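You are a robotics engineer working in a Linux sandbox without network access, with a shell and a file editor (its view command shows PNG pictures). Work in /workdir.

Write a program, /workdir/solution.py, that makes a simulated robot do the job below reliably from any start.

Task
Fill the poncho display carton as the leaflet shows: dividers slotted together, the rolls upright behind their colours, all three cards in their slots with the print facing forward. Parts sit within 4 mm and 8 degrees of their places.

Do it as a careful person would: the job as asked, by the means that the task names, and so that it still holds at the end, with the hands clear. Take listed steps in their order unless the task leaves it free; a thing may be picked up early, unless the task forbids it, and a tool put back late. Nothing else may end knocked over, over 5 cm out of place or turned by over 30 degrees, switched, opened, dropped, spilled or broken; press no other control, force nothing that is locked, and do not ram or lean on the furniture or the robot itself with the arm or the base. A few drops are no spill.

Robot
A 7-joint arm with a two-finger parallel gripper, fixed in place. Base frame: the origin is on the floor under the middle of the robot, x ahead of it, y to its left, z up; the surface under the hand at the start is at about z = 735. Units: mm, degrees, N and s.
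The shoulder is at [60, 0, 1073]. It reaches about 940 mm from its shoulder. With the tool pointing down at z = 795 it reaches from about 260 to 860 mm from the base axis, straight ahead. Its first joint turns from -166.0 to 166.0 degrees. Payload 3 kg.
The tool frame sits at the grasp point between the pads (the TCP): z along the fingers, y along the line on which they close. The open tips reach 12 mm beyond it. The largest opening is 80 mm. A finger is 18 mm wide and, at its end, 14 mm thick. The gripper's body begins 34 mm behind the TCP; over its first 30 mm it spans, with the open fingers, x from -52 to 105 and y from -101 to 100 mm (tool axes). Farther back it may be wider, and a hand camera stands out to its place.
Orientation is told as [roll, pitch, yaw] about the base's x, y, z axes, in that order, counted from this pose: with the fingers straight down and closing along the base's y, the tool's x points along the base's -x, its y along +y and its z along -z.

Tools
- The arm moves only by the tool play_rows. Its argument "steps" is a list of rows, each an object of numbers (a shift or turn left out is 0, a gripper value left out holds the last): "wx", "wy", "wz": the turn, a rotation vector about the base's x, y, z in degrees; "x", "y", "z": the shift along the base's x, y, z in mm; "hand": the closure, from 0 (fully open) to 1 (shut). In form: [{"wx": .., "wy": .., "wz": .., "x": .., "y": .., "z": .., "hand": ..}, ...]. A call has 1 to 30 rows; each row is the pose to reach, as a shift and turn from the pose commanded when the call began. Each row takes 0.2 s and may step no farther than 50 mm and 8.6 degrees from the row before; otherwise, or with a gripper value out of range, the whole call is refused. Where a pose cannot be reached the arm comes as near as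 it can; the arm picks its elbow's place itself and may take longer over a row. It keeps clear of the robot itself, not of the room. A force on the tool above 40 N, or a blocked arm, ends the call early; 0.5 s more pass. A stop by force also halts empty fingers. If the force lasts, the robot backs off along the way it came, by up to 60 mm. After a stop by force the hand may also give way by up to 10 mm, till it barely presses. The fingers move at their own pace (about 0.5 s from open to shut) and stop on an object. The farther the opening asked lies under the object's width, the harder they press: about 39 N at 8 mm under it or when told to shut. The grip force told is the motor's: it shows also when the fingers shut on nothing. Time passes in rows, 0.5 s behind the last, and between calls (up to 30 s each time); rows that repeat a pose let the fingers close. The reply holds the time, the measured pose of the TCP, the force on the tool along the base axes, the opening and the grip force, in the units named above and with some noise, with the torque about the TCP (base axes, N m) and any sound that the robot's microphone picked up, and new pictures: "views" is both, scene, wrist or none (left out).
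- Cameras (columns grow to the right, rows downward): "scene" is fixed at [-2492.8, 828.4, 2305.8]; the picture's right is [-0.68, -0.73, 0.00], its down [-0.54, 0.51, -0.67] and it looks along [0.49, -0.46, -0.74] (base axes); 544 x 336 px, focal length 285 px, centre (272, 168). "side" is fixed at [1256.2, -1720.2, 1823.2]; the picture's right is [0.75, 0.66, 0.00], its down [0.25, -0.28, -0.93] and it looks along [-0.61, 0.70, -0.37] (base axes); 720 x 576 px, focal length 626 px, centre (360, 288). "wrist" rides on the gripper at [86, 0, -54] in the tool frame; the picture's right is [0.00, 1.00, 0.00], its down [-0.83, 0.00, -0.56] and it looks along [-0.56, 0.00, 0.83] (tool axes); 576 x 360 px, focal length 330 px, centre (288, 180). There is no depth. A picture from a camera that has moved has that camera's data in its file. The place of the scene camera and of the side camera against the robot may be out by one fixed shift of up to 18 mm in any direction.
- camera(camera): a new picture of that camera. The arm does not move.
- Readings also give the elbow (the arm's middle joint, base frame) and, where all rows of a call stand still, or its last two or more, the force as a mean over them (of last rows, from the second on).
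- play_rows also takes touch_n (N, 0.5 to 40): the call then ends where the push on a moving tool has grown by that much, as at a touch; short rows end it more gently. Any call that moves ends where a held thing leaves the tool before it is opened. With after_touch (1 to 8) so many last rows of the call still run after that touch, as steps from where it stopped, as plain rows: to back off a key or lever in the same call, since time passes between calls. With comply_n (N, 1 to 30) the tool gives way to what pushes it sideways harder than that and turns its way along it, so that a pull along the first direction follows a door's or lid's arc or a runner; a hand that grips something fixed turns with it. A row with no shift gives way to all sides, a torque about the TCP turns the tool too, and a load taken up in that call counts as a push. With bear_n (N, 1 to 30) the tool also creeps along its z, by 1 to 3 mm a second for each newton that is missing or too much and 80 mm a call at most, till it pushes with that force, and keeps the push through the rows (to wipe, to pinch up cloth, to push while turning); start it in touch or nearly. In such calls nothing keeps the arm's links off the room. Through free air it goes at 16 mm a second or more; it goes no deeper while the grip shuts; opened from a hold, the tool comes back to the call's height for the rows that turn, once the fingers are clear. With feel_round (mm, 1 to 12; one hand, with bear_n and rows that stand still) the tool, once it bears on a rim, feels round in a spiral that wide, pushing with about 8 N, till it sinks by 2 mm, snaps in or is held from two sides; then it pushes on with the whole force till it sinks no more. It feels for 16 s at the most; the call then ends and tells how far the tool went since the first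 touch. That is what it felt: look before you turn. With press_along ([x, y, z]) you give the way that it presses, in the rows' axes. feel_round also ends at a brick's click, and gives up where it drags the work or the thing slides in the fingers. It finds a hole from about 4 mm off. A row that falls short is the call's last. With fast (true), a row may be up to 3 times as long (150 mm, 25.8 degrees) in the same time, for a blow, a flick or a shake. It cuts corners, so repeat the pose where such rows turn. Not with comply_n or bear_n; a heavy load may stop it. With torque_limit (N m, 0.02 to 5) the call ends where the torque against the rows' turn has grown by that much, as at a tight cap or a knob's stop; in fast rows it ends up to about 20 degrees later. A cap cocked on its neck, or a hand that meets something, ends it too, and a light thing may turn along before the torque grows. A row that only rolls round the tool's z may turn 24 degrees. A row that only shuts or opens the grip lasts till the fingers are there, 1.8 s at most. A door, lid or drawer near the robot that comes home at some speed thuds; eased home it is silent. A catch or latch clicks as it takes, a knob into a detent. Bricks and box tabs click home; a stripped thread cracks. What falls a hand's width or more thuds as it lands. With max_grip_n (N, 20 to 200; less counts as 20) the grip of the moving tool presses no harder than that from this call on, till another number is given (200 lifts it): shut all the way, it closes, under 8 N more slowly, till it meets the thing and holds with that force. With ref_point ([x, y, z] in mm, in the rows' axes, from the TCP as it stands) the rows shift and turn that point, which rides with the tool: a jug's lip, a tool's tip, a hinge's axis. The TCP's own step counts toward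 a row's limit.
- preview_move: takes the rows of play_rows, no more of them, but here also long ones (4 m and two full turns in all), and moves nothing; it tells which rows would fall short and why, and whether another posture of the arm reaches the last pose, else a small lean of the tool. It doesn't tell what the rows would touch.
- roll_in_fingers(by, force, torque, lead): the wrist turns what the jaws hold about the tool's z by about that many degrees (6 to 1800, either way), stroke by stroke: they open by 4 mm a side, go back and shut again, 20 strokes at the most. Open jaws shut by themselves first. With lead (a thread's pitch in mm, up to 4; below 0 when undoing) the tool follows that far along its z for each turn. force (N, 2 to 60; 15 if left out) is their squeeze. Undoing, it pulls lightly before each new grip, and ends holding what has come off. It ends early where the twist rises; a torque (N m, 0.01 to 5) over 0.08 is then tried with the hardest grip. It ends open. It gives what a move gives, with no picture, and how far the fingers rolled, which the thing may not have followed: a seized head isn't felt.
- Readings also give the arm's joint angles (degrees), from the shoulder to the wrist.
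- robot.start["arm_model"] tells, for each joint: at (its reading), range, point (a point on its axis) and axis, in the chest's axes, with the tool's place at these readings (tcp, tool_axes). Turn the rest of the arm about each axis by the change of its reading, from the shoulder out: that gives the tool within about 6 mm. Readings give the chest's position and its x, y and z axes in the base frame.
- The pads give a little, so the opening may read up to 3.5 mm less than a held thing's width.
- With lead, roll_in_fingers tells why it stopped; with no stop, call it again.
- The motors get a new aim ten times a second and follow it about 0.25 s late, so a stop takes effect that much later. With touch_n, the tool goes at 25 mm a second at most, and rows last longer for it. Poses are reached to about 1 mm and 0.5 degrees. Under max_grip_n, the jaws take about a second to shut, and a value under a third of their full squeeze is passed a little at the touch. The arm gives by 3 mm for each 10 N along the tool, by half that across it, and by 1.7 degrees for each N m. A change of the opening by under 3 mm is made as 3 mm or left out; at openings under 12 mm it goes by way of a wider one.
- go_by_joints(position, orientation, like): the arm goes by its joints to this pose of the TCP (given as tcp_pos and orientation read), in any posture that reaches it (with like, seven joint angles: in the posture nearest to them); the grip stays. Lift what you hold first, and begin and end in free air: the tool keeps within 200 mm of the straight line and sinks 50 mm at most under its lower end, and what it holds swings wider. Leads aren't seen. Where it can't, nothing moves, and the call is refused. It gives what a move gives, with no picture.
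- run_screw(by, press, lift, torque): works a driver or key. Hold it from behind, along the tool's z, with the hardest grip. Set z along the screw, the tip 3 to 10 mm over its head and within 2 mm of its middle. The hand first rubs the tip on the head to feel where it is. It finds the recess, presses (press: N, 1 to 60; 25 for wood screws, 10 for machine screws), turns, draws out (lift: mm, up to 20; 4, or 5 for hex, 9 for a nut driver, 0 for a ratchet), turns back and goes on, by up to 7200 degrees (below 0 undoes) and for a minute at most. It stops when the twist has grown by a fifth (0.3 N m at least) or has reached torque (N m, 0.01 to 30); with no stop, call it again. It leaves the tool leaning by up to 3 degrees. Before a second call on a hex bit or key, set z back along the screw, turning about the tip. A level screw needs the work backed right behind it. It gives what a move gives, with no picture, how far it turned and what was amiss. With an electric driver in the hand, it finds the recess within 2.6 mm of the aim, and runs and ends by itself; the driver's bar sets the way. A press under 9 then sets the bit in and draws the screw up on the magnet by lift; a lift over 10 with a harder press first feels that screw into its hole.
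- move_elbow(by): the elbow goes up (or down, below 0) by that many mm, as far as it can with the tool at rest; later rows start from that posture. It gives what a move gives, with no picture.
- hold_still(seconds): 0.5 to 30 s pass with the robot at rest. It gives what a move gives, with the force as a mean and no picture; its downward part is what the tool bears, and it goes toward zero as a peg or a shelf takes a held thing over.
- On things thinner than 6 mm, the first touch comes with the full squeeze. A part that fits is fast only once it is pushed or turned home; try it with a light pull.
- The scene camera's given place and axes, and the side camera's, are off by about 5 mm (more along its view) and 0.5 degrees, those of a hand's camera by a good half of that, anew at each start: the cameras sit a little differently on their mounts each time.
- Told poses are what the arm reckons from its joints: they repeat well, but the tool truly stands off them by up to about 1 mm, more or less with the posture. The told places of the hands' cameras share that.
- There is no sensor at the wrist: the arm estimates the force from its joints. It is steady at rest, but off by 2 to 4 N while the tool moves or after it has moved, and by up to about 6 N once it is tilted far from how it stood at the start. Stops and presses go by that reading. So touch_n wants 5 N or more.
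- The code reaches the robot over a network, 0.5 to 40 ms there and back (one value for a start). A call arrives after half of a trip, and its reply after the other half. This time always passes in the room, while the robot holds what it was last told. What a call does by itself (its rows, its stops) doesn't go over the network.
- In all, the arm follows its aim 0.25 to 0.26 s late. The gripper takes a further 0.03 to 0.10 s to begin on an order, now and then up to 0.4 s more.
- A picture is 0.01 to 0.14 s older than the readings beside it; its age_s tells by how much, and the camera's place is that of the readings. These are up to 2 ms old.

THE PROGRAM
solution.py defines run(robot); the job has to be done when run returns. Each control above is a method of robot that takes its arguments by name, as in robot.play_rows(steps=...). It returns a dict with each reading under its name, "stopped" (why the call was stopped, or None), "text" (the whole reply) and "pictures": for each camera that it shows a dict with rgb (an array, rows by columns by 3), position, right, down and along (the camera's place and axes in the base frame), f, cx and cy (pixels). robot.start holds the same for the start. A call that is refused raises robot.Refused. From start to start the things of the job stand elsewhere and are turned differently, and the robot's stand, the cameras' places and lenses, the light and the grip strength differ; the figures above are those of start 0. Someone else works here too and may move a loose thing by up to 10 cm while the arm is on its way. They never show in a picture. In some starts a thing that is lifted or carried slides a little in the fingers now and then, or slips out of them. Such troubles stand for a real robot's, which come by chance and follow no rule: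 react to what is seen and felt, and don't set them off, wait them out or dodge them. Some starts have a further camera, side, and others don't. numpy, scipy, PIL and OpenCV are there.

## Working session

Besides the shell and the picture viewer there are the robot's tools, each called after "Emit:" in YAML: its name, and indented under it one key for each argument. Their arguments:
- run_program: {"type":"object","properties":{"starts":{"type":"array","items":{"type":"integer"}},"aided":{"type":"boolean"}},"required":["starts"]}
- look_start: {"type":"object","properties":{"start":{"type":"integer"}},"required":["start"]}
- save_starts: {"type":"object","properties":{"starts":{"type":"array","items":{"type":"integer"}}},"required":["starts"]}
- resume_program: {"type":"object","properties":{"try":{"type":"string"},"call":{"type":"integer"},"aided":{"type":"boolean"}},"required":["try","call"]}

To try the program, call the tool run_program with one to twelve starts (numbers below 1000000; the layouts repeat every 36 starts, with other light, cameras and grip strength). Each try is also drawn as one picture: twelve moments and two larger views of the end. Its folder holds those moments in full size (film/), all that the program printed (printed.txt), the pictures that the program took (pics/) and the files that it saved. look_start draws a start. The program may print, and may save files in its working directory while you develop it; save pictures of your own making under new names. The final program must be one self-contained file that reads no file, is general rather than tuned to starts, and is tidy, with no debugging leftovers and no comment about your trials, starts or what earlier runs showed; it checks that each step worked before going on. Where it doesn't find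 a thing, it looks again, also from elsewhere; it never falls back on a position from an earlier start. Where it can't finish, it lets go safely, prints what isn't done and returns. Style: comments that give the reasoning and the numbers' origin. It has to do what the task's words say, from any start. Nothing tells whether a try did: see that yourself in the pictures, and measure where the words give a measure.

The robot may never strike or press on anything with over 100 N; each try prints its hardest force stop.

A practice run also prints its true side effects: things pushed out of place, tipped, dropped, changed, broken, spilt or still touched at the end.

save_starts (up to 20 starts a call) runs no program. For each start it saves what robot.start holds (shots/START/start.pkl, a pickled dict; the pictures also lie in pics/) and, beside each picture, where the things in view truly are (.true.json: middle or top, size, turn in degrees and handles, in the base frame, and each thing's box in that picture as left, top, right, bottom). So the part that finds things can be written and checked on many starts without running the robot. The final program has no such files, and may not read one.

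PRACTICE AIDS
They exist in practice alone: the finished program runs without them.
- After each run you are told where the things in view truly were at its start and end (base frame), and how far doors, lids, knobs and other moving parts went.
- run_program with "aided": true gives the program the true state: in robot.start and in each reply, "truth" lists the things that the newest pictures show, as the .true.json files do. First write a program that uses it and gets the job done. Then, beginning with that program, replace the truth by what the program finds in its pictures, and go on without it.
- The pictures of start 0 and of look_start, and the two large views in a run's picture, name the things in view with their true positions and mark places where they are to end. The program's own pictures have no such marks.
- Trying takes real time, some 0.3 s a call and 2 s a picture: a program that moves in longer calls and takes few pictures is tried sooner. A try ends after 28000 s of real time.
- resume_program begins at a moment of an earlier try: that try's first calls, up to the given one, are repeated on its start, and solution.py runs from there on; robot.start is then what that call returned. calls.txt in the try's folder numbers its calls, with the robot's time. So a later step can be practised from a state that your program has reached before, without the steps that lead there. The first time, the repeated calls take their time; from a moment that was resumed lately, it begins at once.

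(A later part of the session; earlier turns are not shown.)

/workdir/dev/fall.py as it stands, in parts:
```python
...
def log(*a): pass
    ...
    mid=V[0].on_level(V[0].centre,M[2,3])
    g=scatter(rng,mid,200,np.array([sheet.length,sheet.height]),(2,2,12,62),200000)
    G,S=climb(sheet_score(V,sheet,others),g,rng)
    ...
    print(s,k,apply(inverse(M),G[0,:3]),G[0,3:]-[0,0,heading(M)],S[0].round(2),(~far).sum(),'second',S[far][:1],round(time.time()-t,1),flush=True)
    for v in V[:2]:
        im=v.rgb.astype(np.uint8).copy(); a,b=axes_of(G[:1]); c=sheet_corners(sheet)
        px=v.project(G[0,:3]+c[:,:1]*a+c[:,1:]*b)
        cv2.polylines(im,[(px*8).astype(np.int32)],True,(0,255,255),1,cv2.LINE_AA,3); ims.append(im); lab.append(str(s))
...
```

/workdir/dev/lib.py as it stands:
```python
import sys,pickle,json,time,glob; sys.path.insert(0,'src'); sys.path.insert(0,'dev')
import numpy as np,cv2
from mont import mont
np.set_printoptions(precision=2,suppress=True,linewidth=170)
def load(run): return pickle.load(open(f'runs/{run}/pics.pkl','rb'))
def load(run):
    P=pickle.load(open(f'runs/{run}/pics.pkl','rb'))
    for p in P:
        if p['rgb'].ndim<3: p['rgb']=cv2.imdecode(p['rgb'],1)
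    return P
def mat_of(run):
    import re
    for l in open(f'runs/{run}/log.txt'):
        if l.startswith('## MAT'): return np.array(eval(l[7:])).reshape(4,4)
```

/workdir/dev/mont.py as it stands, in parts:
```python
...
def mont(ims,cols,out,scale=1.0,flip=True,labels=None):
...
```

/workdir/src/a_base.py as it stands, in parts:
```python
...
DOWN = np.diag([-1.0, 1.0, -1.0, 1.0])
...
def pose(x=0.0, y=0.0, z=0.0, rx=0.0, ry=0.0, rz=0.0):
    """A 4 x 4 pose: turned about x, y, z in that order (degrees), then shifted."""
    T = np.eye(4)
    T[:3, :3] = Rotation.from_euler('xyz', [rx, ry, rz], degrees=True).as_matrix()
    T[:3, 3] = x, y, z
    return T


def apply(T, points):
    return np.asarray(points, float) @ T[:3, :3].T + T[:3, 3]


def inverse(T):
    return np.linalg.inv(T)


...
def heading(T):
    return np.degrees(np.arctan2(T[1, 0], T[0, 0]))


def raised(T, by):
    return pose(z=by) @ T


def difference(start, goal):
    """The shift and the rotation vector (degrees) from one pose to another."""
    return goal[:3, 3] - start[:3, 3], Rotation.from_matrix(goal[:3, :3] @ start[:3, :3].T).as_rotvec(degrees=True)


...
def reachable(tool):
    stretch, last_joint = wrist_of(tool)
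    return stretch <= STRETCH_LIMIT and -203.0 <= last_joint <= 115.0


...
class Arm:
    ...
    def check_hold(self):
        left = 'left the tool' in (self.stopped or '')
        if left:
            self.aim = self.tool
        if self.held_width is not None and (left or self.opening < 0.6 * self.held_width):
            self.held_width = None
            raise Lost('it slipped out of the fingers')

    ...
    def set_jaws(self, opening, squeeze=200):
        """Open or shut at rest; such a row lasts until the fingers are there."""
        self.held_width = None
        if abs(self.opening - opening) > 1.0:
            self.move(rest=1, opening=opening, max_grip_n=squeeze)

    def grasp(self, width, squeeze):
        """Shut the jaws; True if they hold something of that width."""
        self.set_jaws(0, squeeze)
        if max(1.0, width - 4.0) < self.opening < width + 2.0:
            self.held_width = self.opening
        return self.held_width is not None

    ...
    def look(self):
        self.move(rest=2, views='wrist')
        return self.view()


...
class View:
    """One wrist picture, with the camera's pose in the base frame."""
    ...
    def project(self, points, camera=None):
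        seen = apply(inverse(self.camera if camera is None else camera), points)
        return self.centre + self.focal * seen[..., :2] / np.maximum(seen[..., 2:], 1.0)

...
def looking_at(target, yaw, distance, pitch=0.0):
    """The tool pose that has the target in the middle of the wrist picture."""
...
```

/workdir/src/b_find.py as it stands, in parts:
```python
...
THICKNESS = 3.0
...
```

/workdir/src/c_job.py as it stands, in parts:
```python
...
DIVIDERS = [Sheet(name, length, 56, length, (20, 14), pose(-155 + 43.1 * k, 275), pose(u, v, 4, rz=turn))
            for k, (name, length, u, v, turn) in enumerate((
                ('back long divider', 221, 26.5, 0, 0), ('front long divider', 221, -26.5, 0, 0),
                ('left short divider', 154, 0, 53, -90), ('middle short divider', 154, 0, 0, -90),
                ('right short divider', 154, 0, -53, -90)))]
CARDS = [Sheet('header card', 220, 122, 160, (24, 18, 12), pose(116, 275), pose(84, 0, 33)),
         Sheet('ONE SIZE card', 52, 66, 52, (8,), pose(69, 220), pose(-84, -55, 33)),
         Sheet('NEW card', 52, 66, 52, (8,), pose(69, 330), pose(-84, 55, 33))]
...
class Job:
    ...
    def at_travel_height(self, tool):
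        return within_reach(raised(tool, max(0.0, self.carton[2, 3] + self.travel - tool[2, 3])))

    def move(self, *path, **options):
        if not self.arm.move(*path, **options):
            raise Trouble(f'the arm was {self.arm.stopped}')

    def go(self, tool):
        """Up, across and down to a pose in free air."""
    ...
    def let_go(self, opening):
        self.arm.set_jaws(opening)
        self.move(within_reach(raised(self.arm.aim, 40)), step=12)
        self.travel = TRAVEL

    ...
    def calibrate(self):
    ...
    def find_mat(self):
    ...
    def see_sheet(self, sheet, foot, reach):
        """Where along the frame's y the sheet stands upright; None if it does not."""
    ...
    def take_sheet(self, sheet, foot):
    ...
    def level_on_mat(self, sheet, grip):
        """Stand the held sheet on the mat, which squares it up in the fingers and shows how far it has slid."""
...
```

View /tmp/m.png

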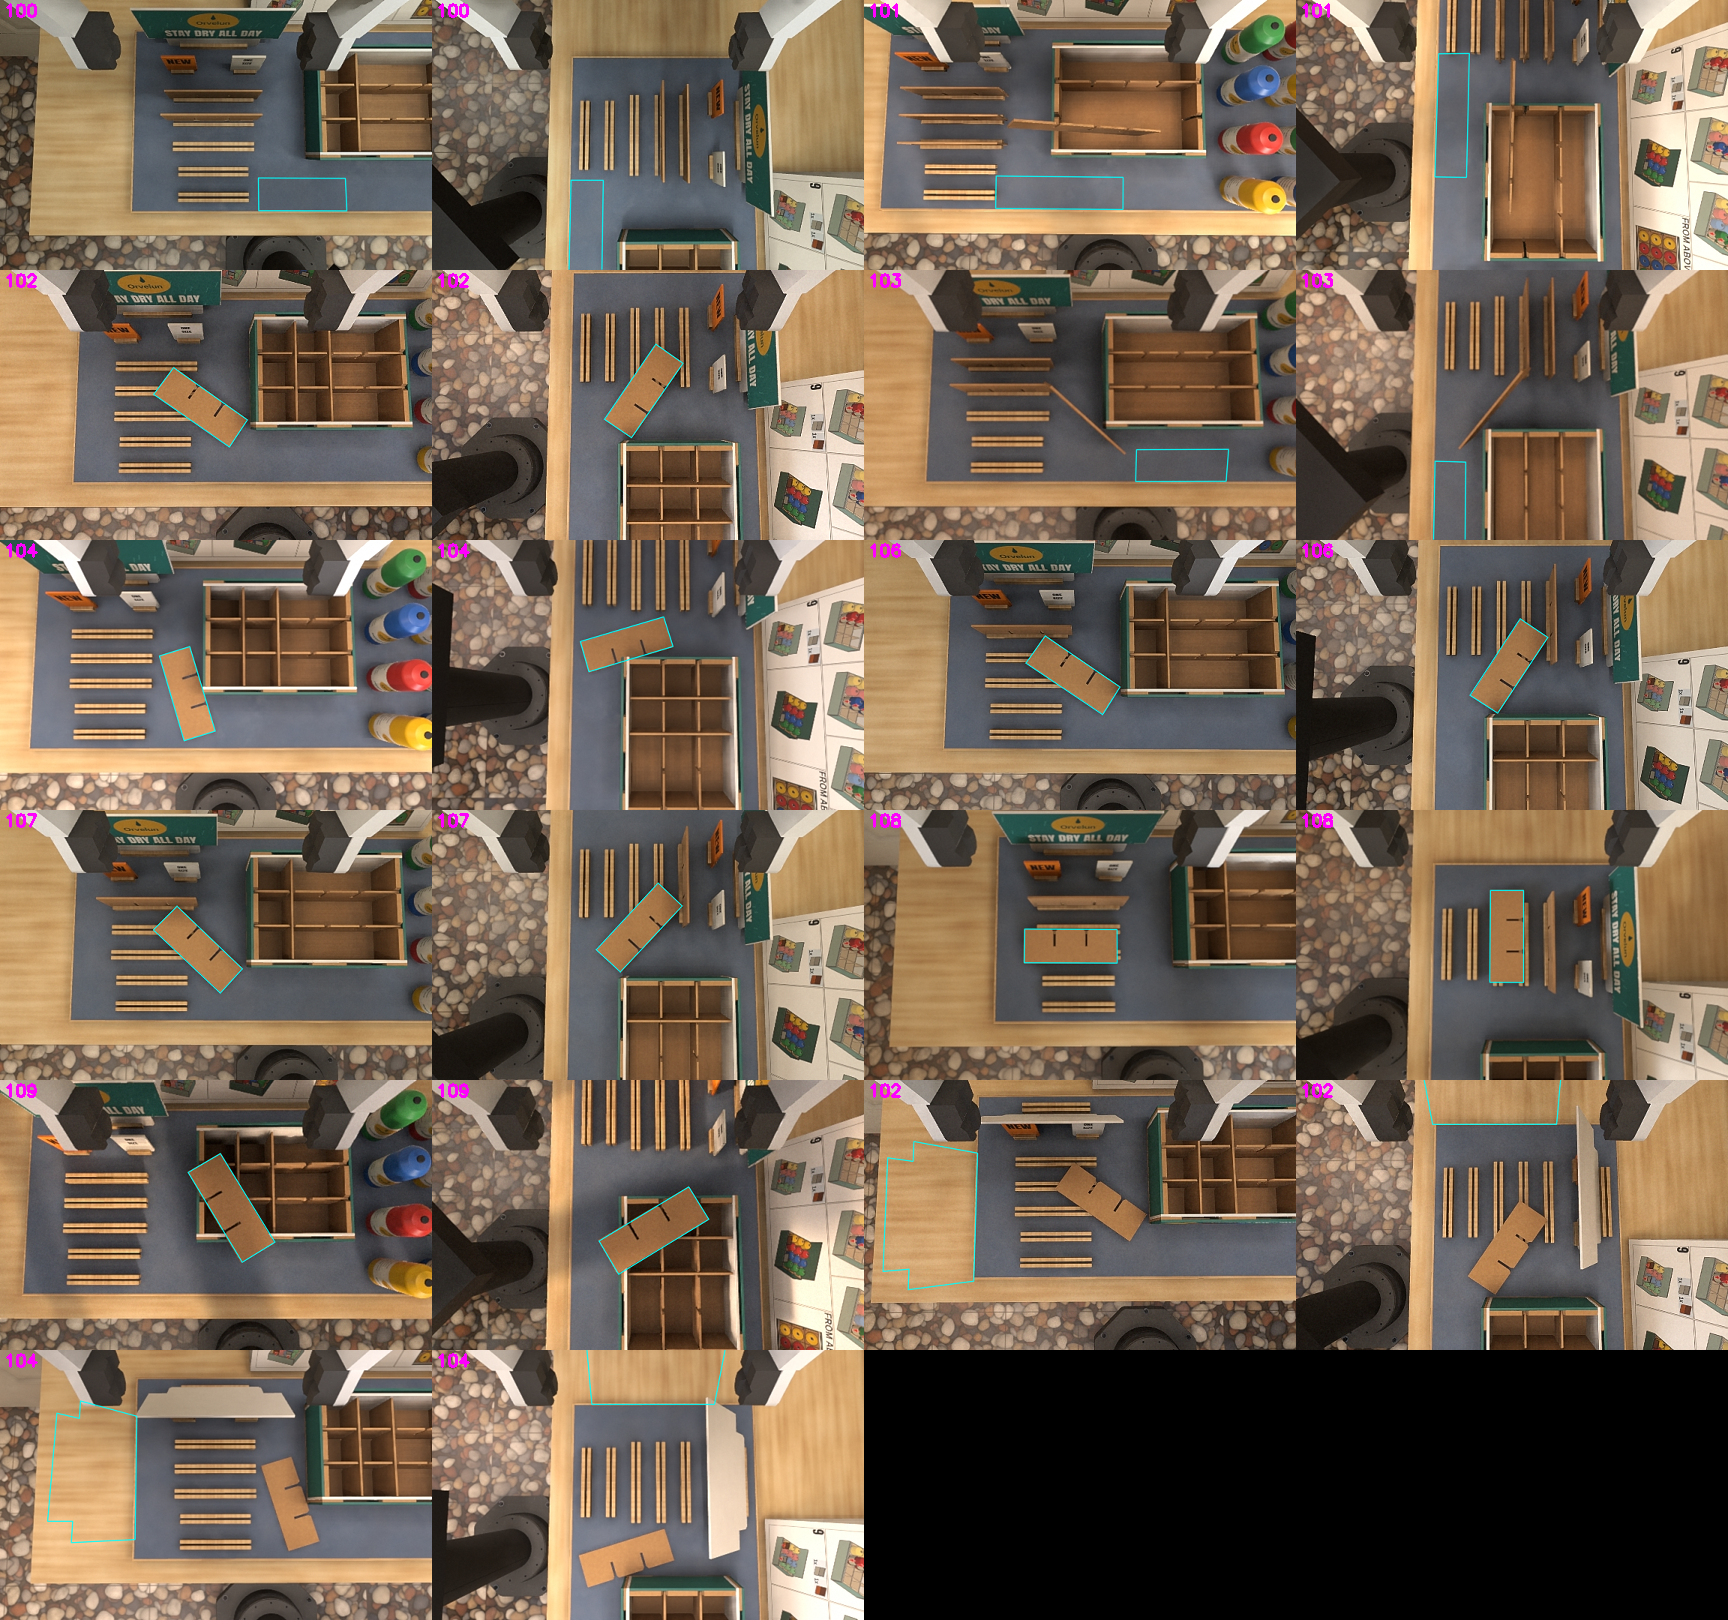

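```bash
cd /workdir; cat > src/b2_fallen.py <<'E'


# ---------------------------------------------------------------- things that have fallen
# A guess is six numbers: the thing's middle, and its turns about its length (roll), its width
# (slope) and the vertical.

def axes_of(guesses):
    """For each guess, three rows: the directions of its length, its width and its thickness."""
    return Rotation.from_euler('xyz', guesses[:, 3:], degrees=True).inv().as_matrix()


def look_up(view, image, middles, axes, points):
    """The image's values at points given along each guess's axes; NaN outside the picture."""
    turn = view.camera[:3, :3].astype(np.float32)
    seen = np.float32(points) @ (np.float32(axes) @ turn) + np.float32(middles - view.camera[:3, 3])[:, None] @ turn
    pixels = seen[..., :2] * (view.focal / seen[..., 2:]) + view.centre
    return cv2.remap(image, np.float32(pixels), None, cv2.INTER_LINEAR,
                     borderMode=cv2.BORDER_CONSTANT, borderValue=(np.nan,) * 3)


def scatter(rng, middle, half, size, count):
    """Guesses, half of them lying about flat, that rest on the mat, the stands or the carton."""
    flat = rng.random(count) < 0.5
    roll = np.where(flat, rng.normal(0, 8, count), rng.uniform(-90, 90, count))
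    slope = rng.normal(0, np.where(flat, 5, 12))
    rise = np.abs(np.sin(np.radians([slope, roll]))).T @ size / 2
    return np.c_[middle[:2] + rng.uniform(-half, half, (count, 2)), middle[2] + rng.choice((2, 2, 12, 62), count) + rise,
                 roll, slope, rng.uniform(0, 360, count)]


def climb(score, guesses, rng, gaps=(9, 7, 5, 4, 3, 2.2, 1.6, 1.2)):
    """Breed the best guesses, judged ever more finely; gives the winner and its score."""
    def rate(guesses, gap):
        return np.concatenate([score(guesses[first:first + 5000], gap) for first in range(0, len(guesses), 5000)])

    for stage, gap in enumerate(gaps):
        guesses = guesses[np.argsort(-rate(guesses, gap))[:max(12, 1200 >> stage)]]
        for _ in range(4 + 2 * stage):
            steps = rng.normal(size=(len(guesses), 16, 6)) * gap * np.array([0.6, 0.6, 0.6, 1.5, 0.5, 0.5])
            trials = guesses[:, None] + steps * np.linspace(0, 1, 16)[:, None]
            scores = rate(trials.reshape(-1, 6), gap).reshape(-1, 16)
            guesses = trials[np.arange(len(trials)), scores.argmax(1)]
    order = np.argsort(-scores.max(1))
    return guesses[order], scores.max(1)[order]


def sheet_sides(sheet, count):
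    """Points on the four sides of a sheet, about its middle, and the outward direction at each."""
    normals = np.repeat([(0, -1, 0), (0, 1, 0), (-1, 0, 0), (1, 0, 0)], count, 0)
    spread = np.tile((np.arange(count) + 0.5) / count * 2 - 1, 4)[:, None] * np.abs(normals[:, [1, 0, 2]])
    points = (normals + spread) * (sheet.length / 2, sheet.height / 2, 0)
    beside_tab = (np.abs(points[:, 0]) > sheet.tab / 2) & (points[:, 1] < 30 - sheet.height / 2)
    points[beside_tab] -= normals[beside_tab] * 30
    return points, normals


def sheet_score(views, sheet, others):
    images = [np.log(view.rgb + 10) for view in views]

    def score(guesses, gap):
        points, normals = sheet_sides(sheet, 4 if gap > 6 else 10)
        middles, axes = guesses[:, :3], axes_of(guesses)
        sides, blank, weights = 0.0, 0.0, 0.5
        for view, image in zip(views, images):
            sight = np.einsum('nij,nj->ni', axes, view.camera[:3, 3] - middles)
            facing = np.abs(sight[:, 2]) / np.linalg.norm(sight, axis=1)
            slant = (np.abs(sight @ normals.T) / (np.abs(sight[:, 2:]) + 1)).clip(0, 4)[..., None]
            edge, step = points + THICKNESS / 2 * slant * normals, gap * np.hypot(1, slant) * normals
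            inner, outer, face = np.split(look_up(view, image, middles, axes, np.concatenate(
                [edge - step, edge + step, np.broadcast_to(points - max(gap, 5) * normals, edge.shape)], 1)), 3, 1)
            seen = np.isfinite(inner + outer + face)[..., :1]
            weight = np.clip(3 * facing - 0.5, 0, 1) * seen.mean((1, 2))
            face = np.where(seen, face, 0)
            odd = np.abs(face - face.sum(1, keepdims=True) / (seen.sum(1, keepdims=True) + 1e-3)) * seen
            contrast = np.nan_to_num(np.abs(inner - outer).mean(-1) / 0.2).clip(0, 1)
            sides = sides + weight[:, None] * contrast.reshape(len(guesses), 4, -1).mean(2)
            blank = blank + weight * (1 - (odd.mean(-1) / 0.3).clip(0, 1).mean(1))
            weights = weights + weight
        taken = (np.linalg.norm(middles[:, None] - others, axis=2) < 15).any(1)
        return sides.prod(1) ** 0.25 * blank ** 2 / weights ** 3 * ~taken
    return score
E
sed -i 's/V=\[View(p,p\[.tool.\],p\[.mount.\]) for p in P\[i:i+3\]\]/V=[View(p,p["tool"],p["mount"]) for p in P[i:i+4]]/; s/,(2,2,12,62),200000/,200000/; s/for v in V\[:2\]:/for v in V[2:]:/; s/a,b=axes_of(G\[:1\]); c=sheet_corners(sheet)/A=axes_of(G[:1])[0]; c=np.array([(-1,-1,0),(1,-1,0),(1,1,0),(-1,1,0)])*(sheet.length\/2,sheet.height\/2,0)/; s/G\[0,:3\]+c\[:,:1\]\*a+c\[:,1:\]\*b/G[0,:3]+c@A/' dev/fall.py; python3 dev/fall.py
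```

```text
100 3 [-151.76  340.48    1.91] [ 1.55  5.56 91.17] 0.19 2 second [0.16] 10.4
101 1 [-149.04  256.75   10.84] [  5.71   9.67 267.11] 0.13 2 second [0.11] 10.5
102 4 [-54.24 198.92  12.73] [ -3.46   5.02 235.22] 0.41 12 second [] 10.5
103 2 [-103.66  382.14   -1.18] [ 6.71 -1.47 -1.91] 0.24 12 second [] 10.9
104 4 [-86.42 146.12   2.21] [  6.48   0.72 196.97] 0.32 12 second [] 10.1
106 3 [-55.77 195.68  12.12] [ 5.35 -5.08 57.15] 0.33 12 second [] 10.5
107 3 [-61.17 196.08  12.54] [ 3.68 -5.75 46.55] 0.4 12 second [] 10.5
108 3 [-54.94 288.72  15.48] [ 1.43  1.68 89.38] 0.58 12 second [] 10.0
109 4 [-40.31  65.85  64.46] [ 0.36  0.58 30.12] 0.44 9 second [0.26] 8.3
102 5 [-112.02  480.6    12.22] [-16.05   5.26 174.08] 0.14 7 second [0.14] 7.1
104 5 [ -3.06 303.21   2.79] [-13.75   1.24 270.37] 0.13 2 second [0.13] 7.1
```

```bash
cd /workdir; cat > dev/fall2.py <<'E'
import sys,time; sys.path.insert(0,'dev')
from lib import *
src=open('src/a_base.py').read()+open('src/b_find.py').read()+open('src/b2_fallen.py').read()+open('src/c_job.py').read()
exec(src)
def log(*a): pass
cases=[(100,28,3,(-27,275,38,75,0,90)),(101,18,1,(-50,75,60,80,20,90)),(103,25,2,(-95,150,28,80,0,50)),(102,52,5,(85,250,60,70,0,90)),(104,55,5,(90,275,60,60,0,90))]
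ims=[];lab=[]
for s,i,k,g0 in cases:
    run=f'015_start{s}'; P=load(run); M=mat_of(run); sheet=(DIVIDERS+CARDS)[k]
    V=[View(p,p['tool'],p['mount']) for p in P[i:i+4]]
    C=P[i]['bench']
    others=np.array([apply(C@o.seat if j<k and k<5 else M@o.stand,(0,0,o.height/2)) for j,o in enumerate(DIVIDERS+CARDS) if j!=k])
    rng=np.random.default_rng(0); t=time.time()
    g=np.r_[apply(M,g0[:3]),g0[3:]]+[0,0,0,0,0,heading(M)]
    g=g+rng.normal(size=(20000,6))*[8,8,8,15,10,5]; g[::2,3]=180-g[::2,3]; g[::3,4]*=-1; g[::5,5]+=180
    sc=sheet_score(V,sheet,others)
    G,S=climb(sc,g,rng)
    print(s,k,apply(inverse(M),G[0,:3]),G[0,3:]-[0,0,heading(M)],S[0].round(2),[sc(G[:1],gap)[0].round(2) for gap in (9,7,5,3,2)],flush=True)
    for v in V:
        im=v.rgb.astype(np.uint8).copy(); A=axes_of(G[:1])[0]; c=np.array([(-1,-1,0),(1,-1,0),(1,1,0),(-1,1,0)])*(sheet.length/2,sheet.height/2,0)
        px=v.project(G[0,:3]+c@A)
        cv2.polylines(im,[(px*8).astype(np.int32)],True,(0,255,255),1,cv2.LINE_AA,3); ims.append(im); lab.append(str(s))
mont(ims,4,'/tmp/m.png',0.75,labels=lab)
E
python3 dev/fall2.py
```

```text
100 3 [-21.88 277.48  38.2 ] [87.61 -0.21 90.24] 0.21 [np.float64(0.2), np.float64(0.2), np.float64(0.21), np.float64(0.2), np.float64(0.21)]
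101 1 [-48.45  56.04  88.12] [ 97.53  15.81 273.5 ] 0.07 [np.float64(0.13), np.float64(0.12), np.float64(0.13), np.float64(0.1), np.float64(0.09)]
103 2 [-125.09  138.59   29.13] [123.34 -12.81  45.77] 0.13 [np.float64(0.19), np.float64(0.17), np.float64(0.17), np.float64(0.15), np.float64(0.14)]
102 5 [ 81.73 237.13  32.65] [ 23.85 -25.5  103.34] 0.08 [np.float64(0.16), np.float64(0.14), np.float64(0.12), np.float64(0.11), np.float64(0.09)]
104 5 [ 74.17 275.09  57.68] [133.39   0.52 270.55] 0.26 [np.float64(0.26), np.float64(0.27), np.float64(0.28), np.float64(0.28), np.float64(0.27)]
```

View /tmp/m.png

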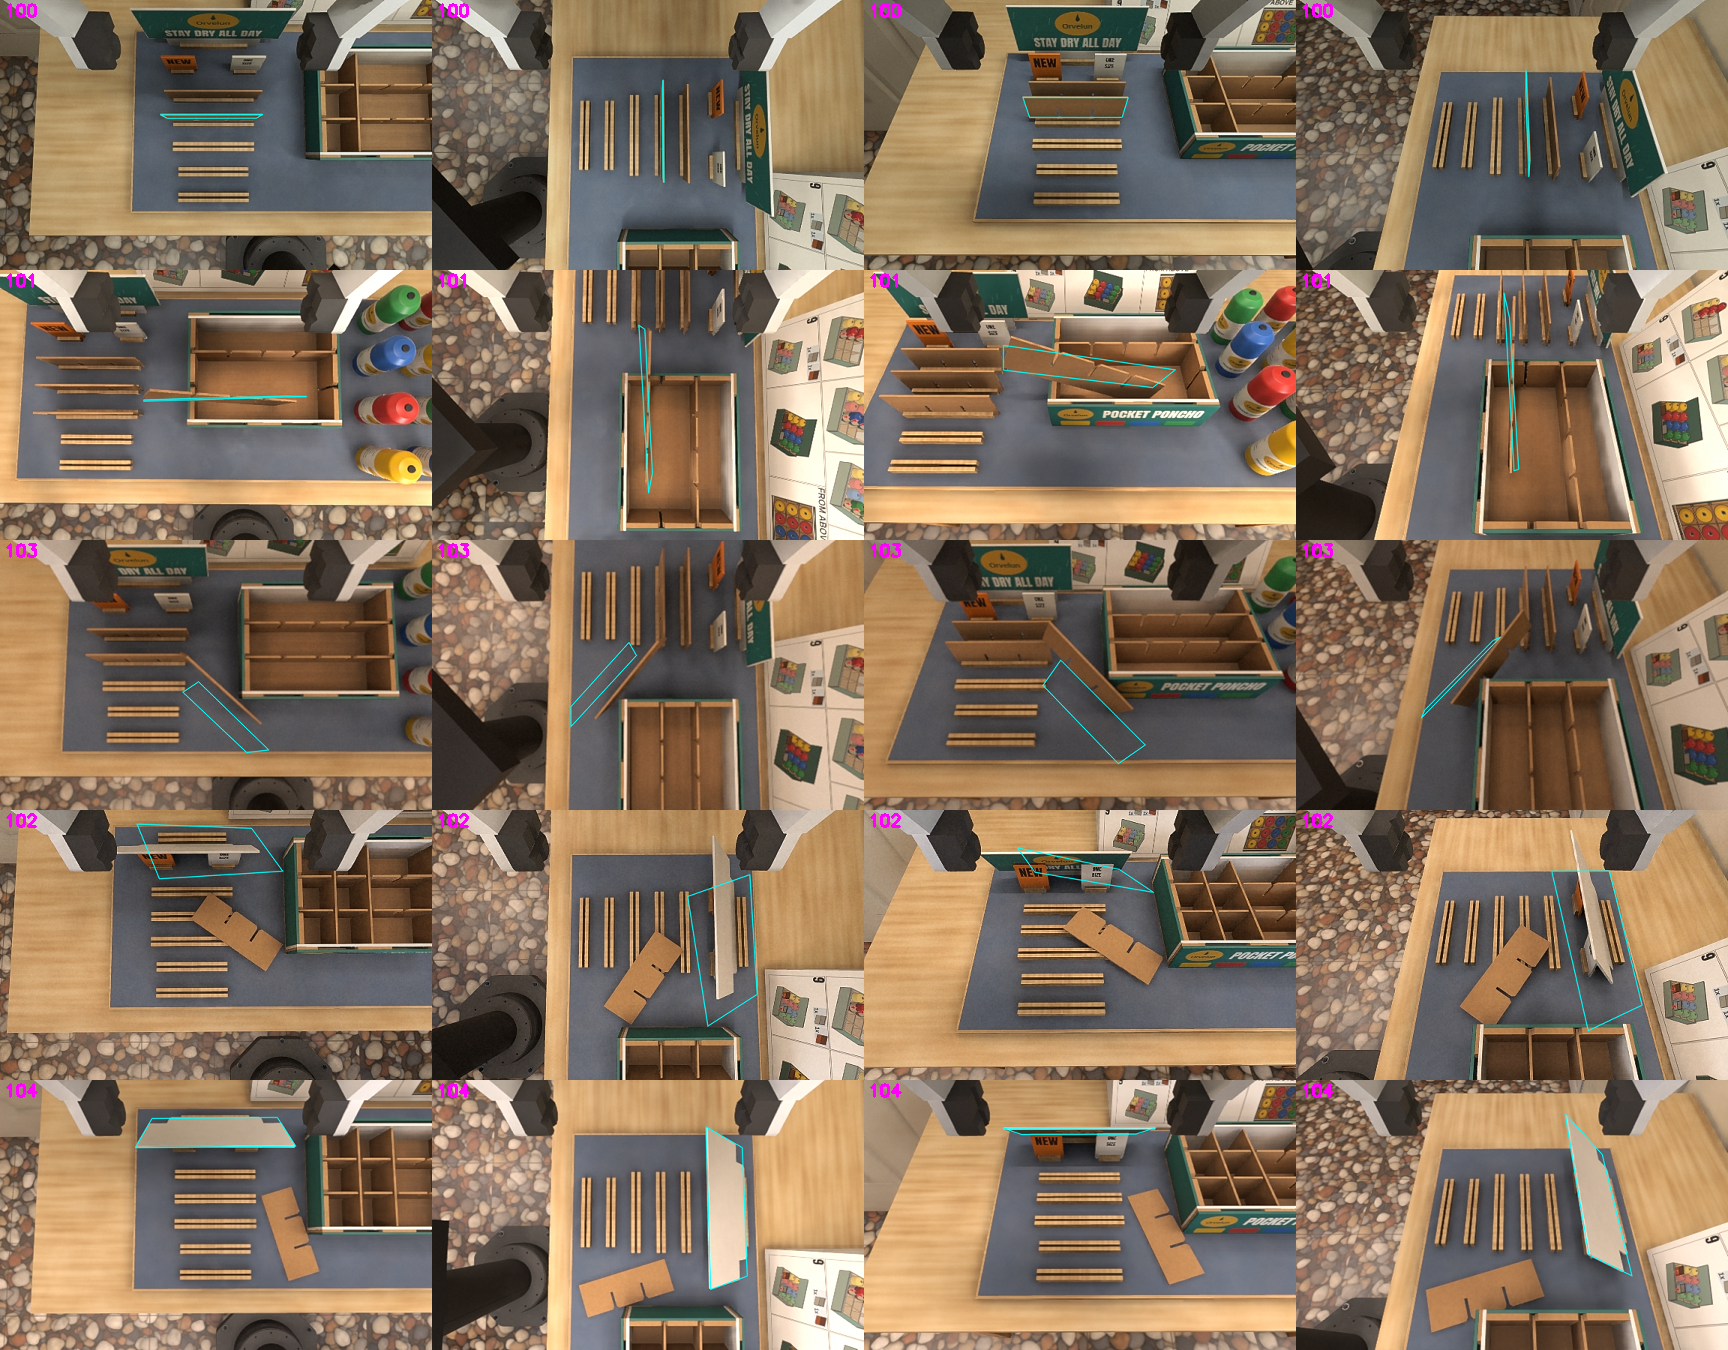

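```bash
cd /workdir; cat > dev/build.sh <<'E'
#!/bin/bash
cd /workdir; cat src/a_base.py src/b_find.py src/b2_fallen.py src/c_job.py $@ src/z_dev.py > solution.py; python3 -m py_compile solution.py
E
python3 - <<'E'
import re
s=open('/workdir/src/a_base.py').read()
s=s.replace("self.opening < 0.6 * self.held_width","self.opening < 0.3 * self.held_width")
open('/workdir/src/a_base.py','w').write(s)
E
cat > dev/x_exp2.py <<'E'


def views_round(self, place):
    self.arm.set_jaws(80)
    views = []
    for yaw, pitch in ((-80, 0), (0, 0), (0, 30), (90, 0), (180, 0)):
        tool = next((T for T in (self.at_travel_height(looking_at(place, heading(self.mat) + yaw + d, 380, pitch)) for d in (0, -20, 20, -40, 40)) if reachable(T)), None)
        if tool is not None:
            self.go(tool); views.append(self.arm.look())
    return views


def locate(self, sheet, place, half):
    views = views_round(self, place)
    rng = np.random.default_rng(0)
    g = scatter(rng, np.r_[place[:2], self.mat[2, 3]], half, np.array([sheet.length, sheet.height]), 60000)
    G, S = climb(sheet_score(views, sheet, np.array([apply(self.mat @ o.stand, (0, 0, 28)) for o in DIVIDERS if o is not sheet])), g, rng)
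    A = axes_of(G[:1])[0]
    T = pose(*G[0, :3]); T[:3, :3] = np.c_[A[2], A[0], A[1]]
    if T[2, 0] < 0: T = T @ pose(rz=180)
    if T[:3, 2] @ self.mat[:3, 0] > 0: T = T @ pose(rx=180)
    log('LOC', apply(inverse(self.mat), G[0, :3]), G[0, 3:] - [0, 0, heading(self.mat)], S[0])
    return T @ pose(z=-sheet.height / 2)


def do(self):
    arm = self.arm
    seed = int(self.arm.robot.start['pictures']['wrist']['rgb'].sum())
    self.calibrate(); self.find_mat()
    log('MAT', list(map(float, self.mat.ravel())))
    M = self.mat
    for u, v, yaw, a, opening in ((-160, 60, 0, 0, 80), (-165, 60, 0, 20, 80), (-165, 60, 0, 35, 80), (-165, 60, 0, 45, 80), (-165, 60, 0, 55, 80), (-140, 120, 90, 35, 80), (-140, 120, 90, 45, 80), (-140, 120, 90, 30, 20), (-200, 60, 0, 30, 80)):
        if yaw and seed % 2: continue
        arm.set_jaws(opening)
        if a == 0:
            F = M @ pose(u, v); tool = lambda h: raised(F @ pose(z=12) @ DOWN, h)
        else:
            F = M @ pose(u, v, rz=yaw) @ pose(ry=-a); tool = lambda h: raised(F @ pose(x=opening / 2, z=12) @ pose(rz=90) @ DOWN, h)
        if not reachable(tool(0)): log('unreach', a); continue
        self.go(tool(60)); arm.move(tool(35)); arm.move(tool(-16), step=2, touch_n=7)
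        log('GEOM', u, yaw, a, opening, (arm.tool - tool(0))[2, 3], difference(tool(0), arm.tool)[1], arm.reply['joint angles'])
        arm.move(tool(60))
    sheet = DIVIDERS[0]
    grip, side = self.take_sheet(sheet, self.see_sheet(sheet, M @ sheet.stand, 25))
    at = M @ pose(-165, 20)
    self.go(raised(at @ grip, 30)); arm.move(raised(at @ grip, -12), step=3, touch_n=9)
    arm.set_jaws(14)
    arm.move(at @ pose(z=8) @ grip, at @ pose(22, 0, 12) @ grip, at @ pose(30, 0, 40) @ grip, step=4)
    foot = locate(self, sheet, apply(M, (-135, 20, 0)), 40)
    # drag
    goal = M @ pose(-200 + sheet.height, 20, 1.5) @ pose(ry=-90)
    press = pose(1.5 + 12, 0, sheet.height / 2 - 8) @ pose(ry=90) @ DOWN
    flat = lambda T: pose(*T[:3, 3], rz=np.degrees(np.arctan2(-T[1, 2], -T[0, 2]))) @ pose(ry=-90)
    arm.set_jaws(60)
    start, end = flat(foot) @ press, goal @ press
    self.go(raised(start, 20)); arm.move(raised(start, -6), step=3, touch_n=6)
    log('PRESS', (arm.tool - start)[2, 3])
    end[2, 3] = arm.aim[2, 3]
    arm.move(end, step=5, bear_n=5); arm.aim = arm.tool
    log('DRAGGED', difference(end, arm.tool))
    arm.look()
    arm.move(raised(arm.aim, 30), step=10)
    foot = locate(self, sheet, apply(M, (-160, 20, 0)), 40)
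    foot = flat(foot); foot[2, 3] = M[2, 3] + 1.5
    psi = (55, 60, 50)[seed % 3]
    log('PSI', psi)
    def hand(phi, psi, bite, opening):
        return foot @ pose(ry=phi) @ pose(-1.5, 0, sheet.height, ry=psi - phi) @ pose(x=opening / 2, z=12 - bite) @ pose(rz=90) @ DOWN
    out = foot[:3, 2]
    back = pose(*(6 * out)) @ hand(0, psi, 3, 80)
    self.go(raised(back, 25)); arm.move(raised(back, -8), step=2, touch_n=6)
    dz = (arm.tool - back)[2, 3] + 0.4
    bite = 3 - dz / np.sin(np.radians(psi))
    log('BITE', dz, bite)
    inn = pose(*(-3 * out))
    arm.move(raised(back, dz), inn @ hand(0, psi, bite, 80), step=2); arm.look()
    arm.move(*[inn @ hand(phi, psi, bite, 80) for phi in range(5, 26, 5)], step=3); arm.look()
    arm.move(*[inn @ hand(phi, max(phi, psi), bite, 80) for phi in range(30, 66, 5)], step=3); arm.look()
    arm.move(inn @ hand(65, 65, 28, 80), step=4); arm.look()
    for opening in range(70, 9, -10):
        arm.move(inn @ hand(65, 65, 28, opening), opening=opening)
    arm.move(inn @ hand(65, 65, 28, 3)); arm.look()
    log('GRASP', arm.grasp(3, 40)); arm.look()
    grip = inverse(inn @ foot @ pose(ry=65)) @ hand(65, 65, 28, 3)
    self.move(raised(arm.aim, 30))
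    g2 = self.level_on_mat(sheet, grip)
    self.go(raised(M @ sheet.stand @ g2, 30)); arm.move(raised(M @ sheet.stand @ g2, -3), step=3, touch_n=8)
    log('STAND', (arm.tool - M @ sheet.stand @ g2)[2, 3])
    self.let_go(14)
    self.see_sheet(sheet, M @ sheet.stand, 25)
Job.do = do
E
dev/build.sh dev/x_exp2.py
```

```text
(no output)
```

Emit:
run_program:
  starts: [100,101,104,107]
  aided: true

```text
start 100: the program ran to its end; ended at 340 s after 169 calls; force stops 0; side effects: none; picture: runs/016_start100/film.png
truly, at the start (base frame, mm): long divider middle [95.0, 484.0, 774.0], turned -45.0 degrees; long divider middle [126.0, 515.0, 774.0], turned -45.0 degrees; short divider middle [156.0, 545.0, 774.0], turned -45.0 degrees; short divider middle [187.0, 576.0, 774.0], turned -45.0 degrees; short divider middle [217.0, 606.0, 774.0], turned -45.0 degrees; yellow poncho roll middle [549.0, 48.0, 796.0], turned -36.0 degrees; yellow poncho roll middle [607.0, 222.0, 796.0], turned -51.0 degrees; yellow poncho roll middle [433.0, 164.0, 796.0], turned -70.0 degrees; red poncho roll middle [607.0, 106.0, 796.0], turned -35.0 degrees; red poncho roll middle [665.0, 280.0, 796.0], turned -50.0 degrees; red poncho roll middle [491.0, 222.0, 796.0], turned -69.0 degrees; blue poncho roll middle [665.0, 164.0, 796.0], turned -34.0 degrees; blue poncho roll middle [491.0, 106.0, 796.0], turned -53.0 degrees; blue poncho roll middle [549.0, 280.0, 796.0], turned -68.0 degrees; green poncho roll middle [743.0, 214.0, 796.0], turned 67.0 degrees; green poncho roll middle [549.0, 164.0, 796.0], turned -52.0 degrees
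truly, at the end (base frame, mm): long divider middle [290.0, 319.0, 747.0], turned -45.0 degrees; long divider middle [126.0, 515.0, 774.0], turned -45.0 degrees; short divider middle [156.0, 545.0, 774.0], turned -45.0 degrees; short divider middle [187.0, 576.0, 774.0], turned -45.0 degrees; short divider middle [217.0, 606.0, 774.0], turned -45.0 degrees; yellow poncho roll middle [549.0, 48.0, 796.0], turned -36.0 degrees; yellow poncho roll middle [607.0, 222.0, 796.0], turned -51.0 degrees; yellow poncho roll middle [433.0, 164.0, 796.0], turned -70.0 degrees; red poncho roll middle [607.0, 106.0, 796.0], turned -35.0 degrees; red poncho roll middle [665.0, 280.0, 796.0], turned -50.0 degrees; red poncho roll middle [491.0, 222.0, 796.0], turned -69.0 degrees; blue poncho roll middle [665.0, 164.0, 796.0], turned -34.0 degrees; blue poncho roll middle [491.0, 106.0, 796.0], turned -53.0 degrees; blue poncho roll middle [549.0, 280.0, 796.0], turned -68.0 degrees; green poncho roll middle [743.0, 214.0, 796.0], turned 66.0 degrees; green poncho roll middle [549.0, 164.0, 796.0], turned -52.0 degrees

start 101: the program ran to its end; ended at 328 s after 167 calls; force stops 0; side effects: none; picture: runs/016_start101/film.png
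truly, at the start (base frame, mm): long divider middle [95.0, 555.0, 774.0], turned -45.0 degrees; long divider middle [126.0, 585.0, 774.0], turned -45.0 degrees; short divider middle [156.0, 616.0, 774.0], turned -45.0 degrees; short divider middle [187.0, 646.0, 774.0], turned -45.0 degrees; short divider middle [217.0, 677.0, 774.0], turned -45.0 degrees; yellow poncho roll middle [549.0, 119.0, 796.0], turned -36.0 degrees; yellow poncho roll middle [607.0, 293.0, 796.0], turned -51.0 degrees; yellow poncho roll middle [433.0, 235.0, 796.0], turned -70.0 degrees; red poncho roll middle [607.0, 177.0, 796.0], turned -35.0 degrees; red poncho roll middle [665.0, 351.0, 796.0], turned -50.0 degrees; red poncho roll middle [491.0, 293.0, 796.0], turned -69.0 degrees; blue poncho roll middle [665.0, 235.0, 796.0], turned -34.0 degrees; blue poncho roll middle [491.0, 177.0, 796.0], turned -53.0 degrees; blue poncho roll middle [549.0, 351.0, 796.0], turned -68.0 degrees; green poncho roll middle [733.0, 291.0, 796.0], turned 24.0 degrees; green poncho roll middle [549.0, 235.0, 796.0], turned -52.0 degrees
truly, at the end (base frame, mm): long divider middle [291.0, 392.0, 747.0], turned -45.0 degrees; long divider middle [128.0, 589.0, 774.0], turned -45.0 degrees; short divider middle [158.0, 619.0, 774.0], turned -45.0 degrees; short divider middle [189.0, 649.0, 774.0], turned -45.0 degrees; short divider middle [219.0, 679.0, 774.0], turned -45.0 degrees; yellow poncho roll middle [548.0, 120.0, 796.0], turned -36.0 degrees; yellow poncho roll middle [607.0, 294.0, 796.0], turned -51.0 degrees; yellow poncho roll middle [433.0, 236.0, 796.0], turned -70.0 degrees; red poncho roll middle [606.0, 178.0, 796.0], turned -35.0 degrees; red poncho roll middle [665.0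, 351.0, 796.0], turned -50.0 degrees; red poncho roll middle [491.0, 294.0, 796.0], turned -69.0 degrees; blue poncho roll middle [665.0, 235.0, 796.0], turned -34.0 degrees; blue poncho roll middle [491.0, 178.0, 796.0], turned -53.0 degrees; blue poncho roll middle [549.0, 352.0, 796.0], turned -68.0 degrees; green poncho roll middle [734.0, 291.0, 796.0], turned 23.0 degrees; green poncho roll middle [549.0, 236.0, 796.0], turned -52.0 degrees

start 104: the program ran to its end; ended at 265 s after 141 calls; force stops 0; side effects: none; picture: runs/016_start104/film.png
truly, at the start (base frame, mm): long divider middle [460.0, 225.0, 774.0], turned -90.0 degrees; long divider middle [503.0, 225.0, 774.0], turned -90.0 degrees; short divider middle [546.0, 225.0, 774.0], turned -90.0 degrees; short divider middle [589.0, 225.0, 774.0], turned -90.0 degrees; short divider middle [632.0, 225.0, 774.0], turned -90.0 degrees; yellow poncho roll middle [472.0, -404.0, 796.0], turned -81.0 degrees; yellow poncho roll middle [636.0, -322.0, 796.0], turned -96.0 degrees; yellow poncho roll middle [472.0, -240.0, 796.0], turned -115.0 degrees; red poncho roll middle [554.0, -404.0, 796.0], turned -80.0 degrees; red poncho roll middle [718.0, -322.0, 796.0], turned -95.0 degrees; red poncho roll middle [554.0, -240.0, 796.0], turned -114.0 degrees; blue poncho roll middle [636.0, -404.0, 796.0], turned -79.0 degrees; blue poncho roll middle [472.0, -322.0, 796.0], turned -98.0 degrees; blue poncho roll middle [636.0, -240.0, 796.0], turned -113.0 degrees; green poncho roll middle [718.0, -404.0, 796.0], turned -78.0 degrees; green poncho roll middle [554.0, -322.0, 796.0], turned -97.0 degrees
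truly, at the end (base frame, mm): long divider middle [458.0, -58.0, 747.0], turned -90.0 degrees; long divider middle [503.0, 227.0, 774.0], turned -90.0 degrees; short divider middle [546.0, 225.0, 774.0], turned -90.0 degrees; short divider middle [590.0, 225.0, 774.0], turned -90.0 degrees; short divider middle [633.0, 225.0, 774.0], turned -90.0 degrees; yellow poncho roll middle [472.0, -404.0, 796.0], turned -81.0 degrees; yellow poncho roll middle [636.0, -322.0, 796.0], turned -96.0 degrees; yellow poncho roll middle [472.0, -240.0, 796.0], turned -115.0 degrees; red poncho roll middle [554.0, -404.0, 796.0], turned -80.0 degrees; red poncho roll middle [718.0, -322.0, 796.0], turned -95.0 degrees; red poncho roll middle [554.0, -240.0, 796.0], turned -114.0 degrees; blue poncho roll middle [636.0, -404.0, 796.0], turned -79.0 degrees; blue poncho roll middle [472.0, -322.0, 796.0], turned -98.0 degrees; blue poncho roll middle [636.0, -240.0, 796.0], turned -113.0 degrees; green poncho roll middle [718.0, -404.0, 796.0], turned -78.0 degrees; green poncho roll middle [554.0, -322.0, 796.0], turned -97.0 degrees
n_path>.Trouble: the arm was stopped in row 4: the held thing left the tool; the commanded pose is now the measured one

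start 107: the program ran to its end; ended at 245 s after 135 calls; force stops 1, the hardest at 40 N; side effects: poncho carton is still touched; picture: runs/016_start107/film.png
truly, at the start (base frame, mm): long divider middle [25.0, 626.0, 774.0], turned -45.0 degrees; long divider middle [55.0, 656.0, 774.0], turned -45.0 degrees; short divider middle [86.0, 687.0, 774.0], turned -45.0 degrees; short divider middle [116.0, 717.0, 774.0], turned -45.0 degrees; short divider middle [146.0, 747.0, 774.0], turned -45.0 degrees; yellow poncho roll middle [478.0, 189.0, 796.0], turned -36.0 degrees; yellow poncho roll middle [536.0, 363.0, 796.0], turned -51.0 degrees; yellow poncho roll middle [362.0, 305.0, 796.0], turned -70.0 degrees; red poncho roll middle [536.0, 247.0, 796.0], turned -35.0 degrees; red poncho roll middle [589.0, 405.0, 796.0], turned -35.0 degrees; red poncho roll middle [420.0, 363.0, 796.0], turned -69.0 degrees; blue poncho roll middle [594.0, 305.0, 796.0], turned -34.0 degrees; blue poncho roll middle [420.0, 247.0, 796.0], turned -53.0 degrees; blue poncho roll middle [478.0, 421.0, 796.0], turned -68.0 degrees; green poncho roll middle [652.0, 363.0, 796.0], turned -33.0 degrees; green poncho roll middle [478.0, 305.0, 796.0], turned -52.0 degrees
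truly, at the end (base frame, mm): long divider middle [216.0, 455.0, 747.0], turned -43.0 degrees; long divider middle [55.0, 656.0, 774.0], turned -45.0 degrees; short divider middle [86.0, 687.0, 774.0], turned -45.0 degrees; short divider middle [116.0, 717.0, 774.0], turned -45.0 degrees; short divider middle [146.0, 747.0, 774.0], turned -45.0 degrees; yellow poncho roll middle [478.0, 189.0, 796.0], turned -36.0 degrees; yellow poncho roll middle [536.0, 363.0, 796.0], turned -51.0 degrees; yellow poncho roll middle [363.0, 305.0, 796.0], turned -70.0 degrees; red poncho roll middle [536.0, 247.0, 796.0], turned -35.0 degrees; red poncho roll middle [589.0, 405.0, 796.0], turned -35.0 degrees; red poncho roll middle [420.0, 363.0, 796.0], turned -69.0 degrees; blue poncho roll middle [594.0, 305.0, 796.0], turned -34.0 degrees; blue poncho roll middle [420.0, 247.0, 796.0], turned -53.0 degrees; blue poncho roll middle [478.0, 421.0, 796.0], turned -68.0 degrees; green poncho roll middle [652.0, 363.0, 796.0], turned -33.0 degrees; green poncho roll middle [478.0, 305.0, 796.0], turned -52.0 degrees
on the tool passed its limit at 40 N (the readings are from after the stop); the commanded pose is now the measured one
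```

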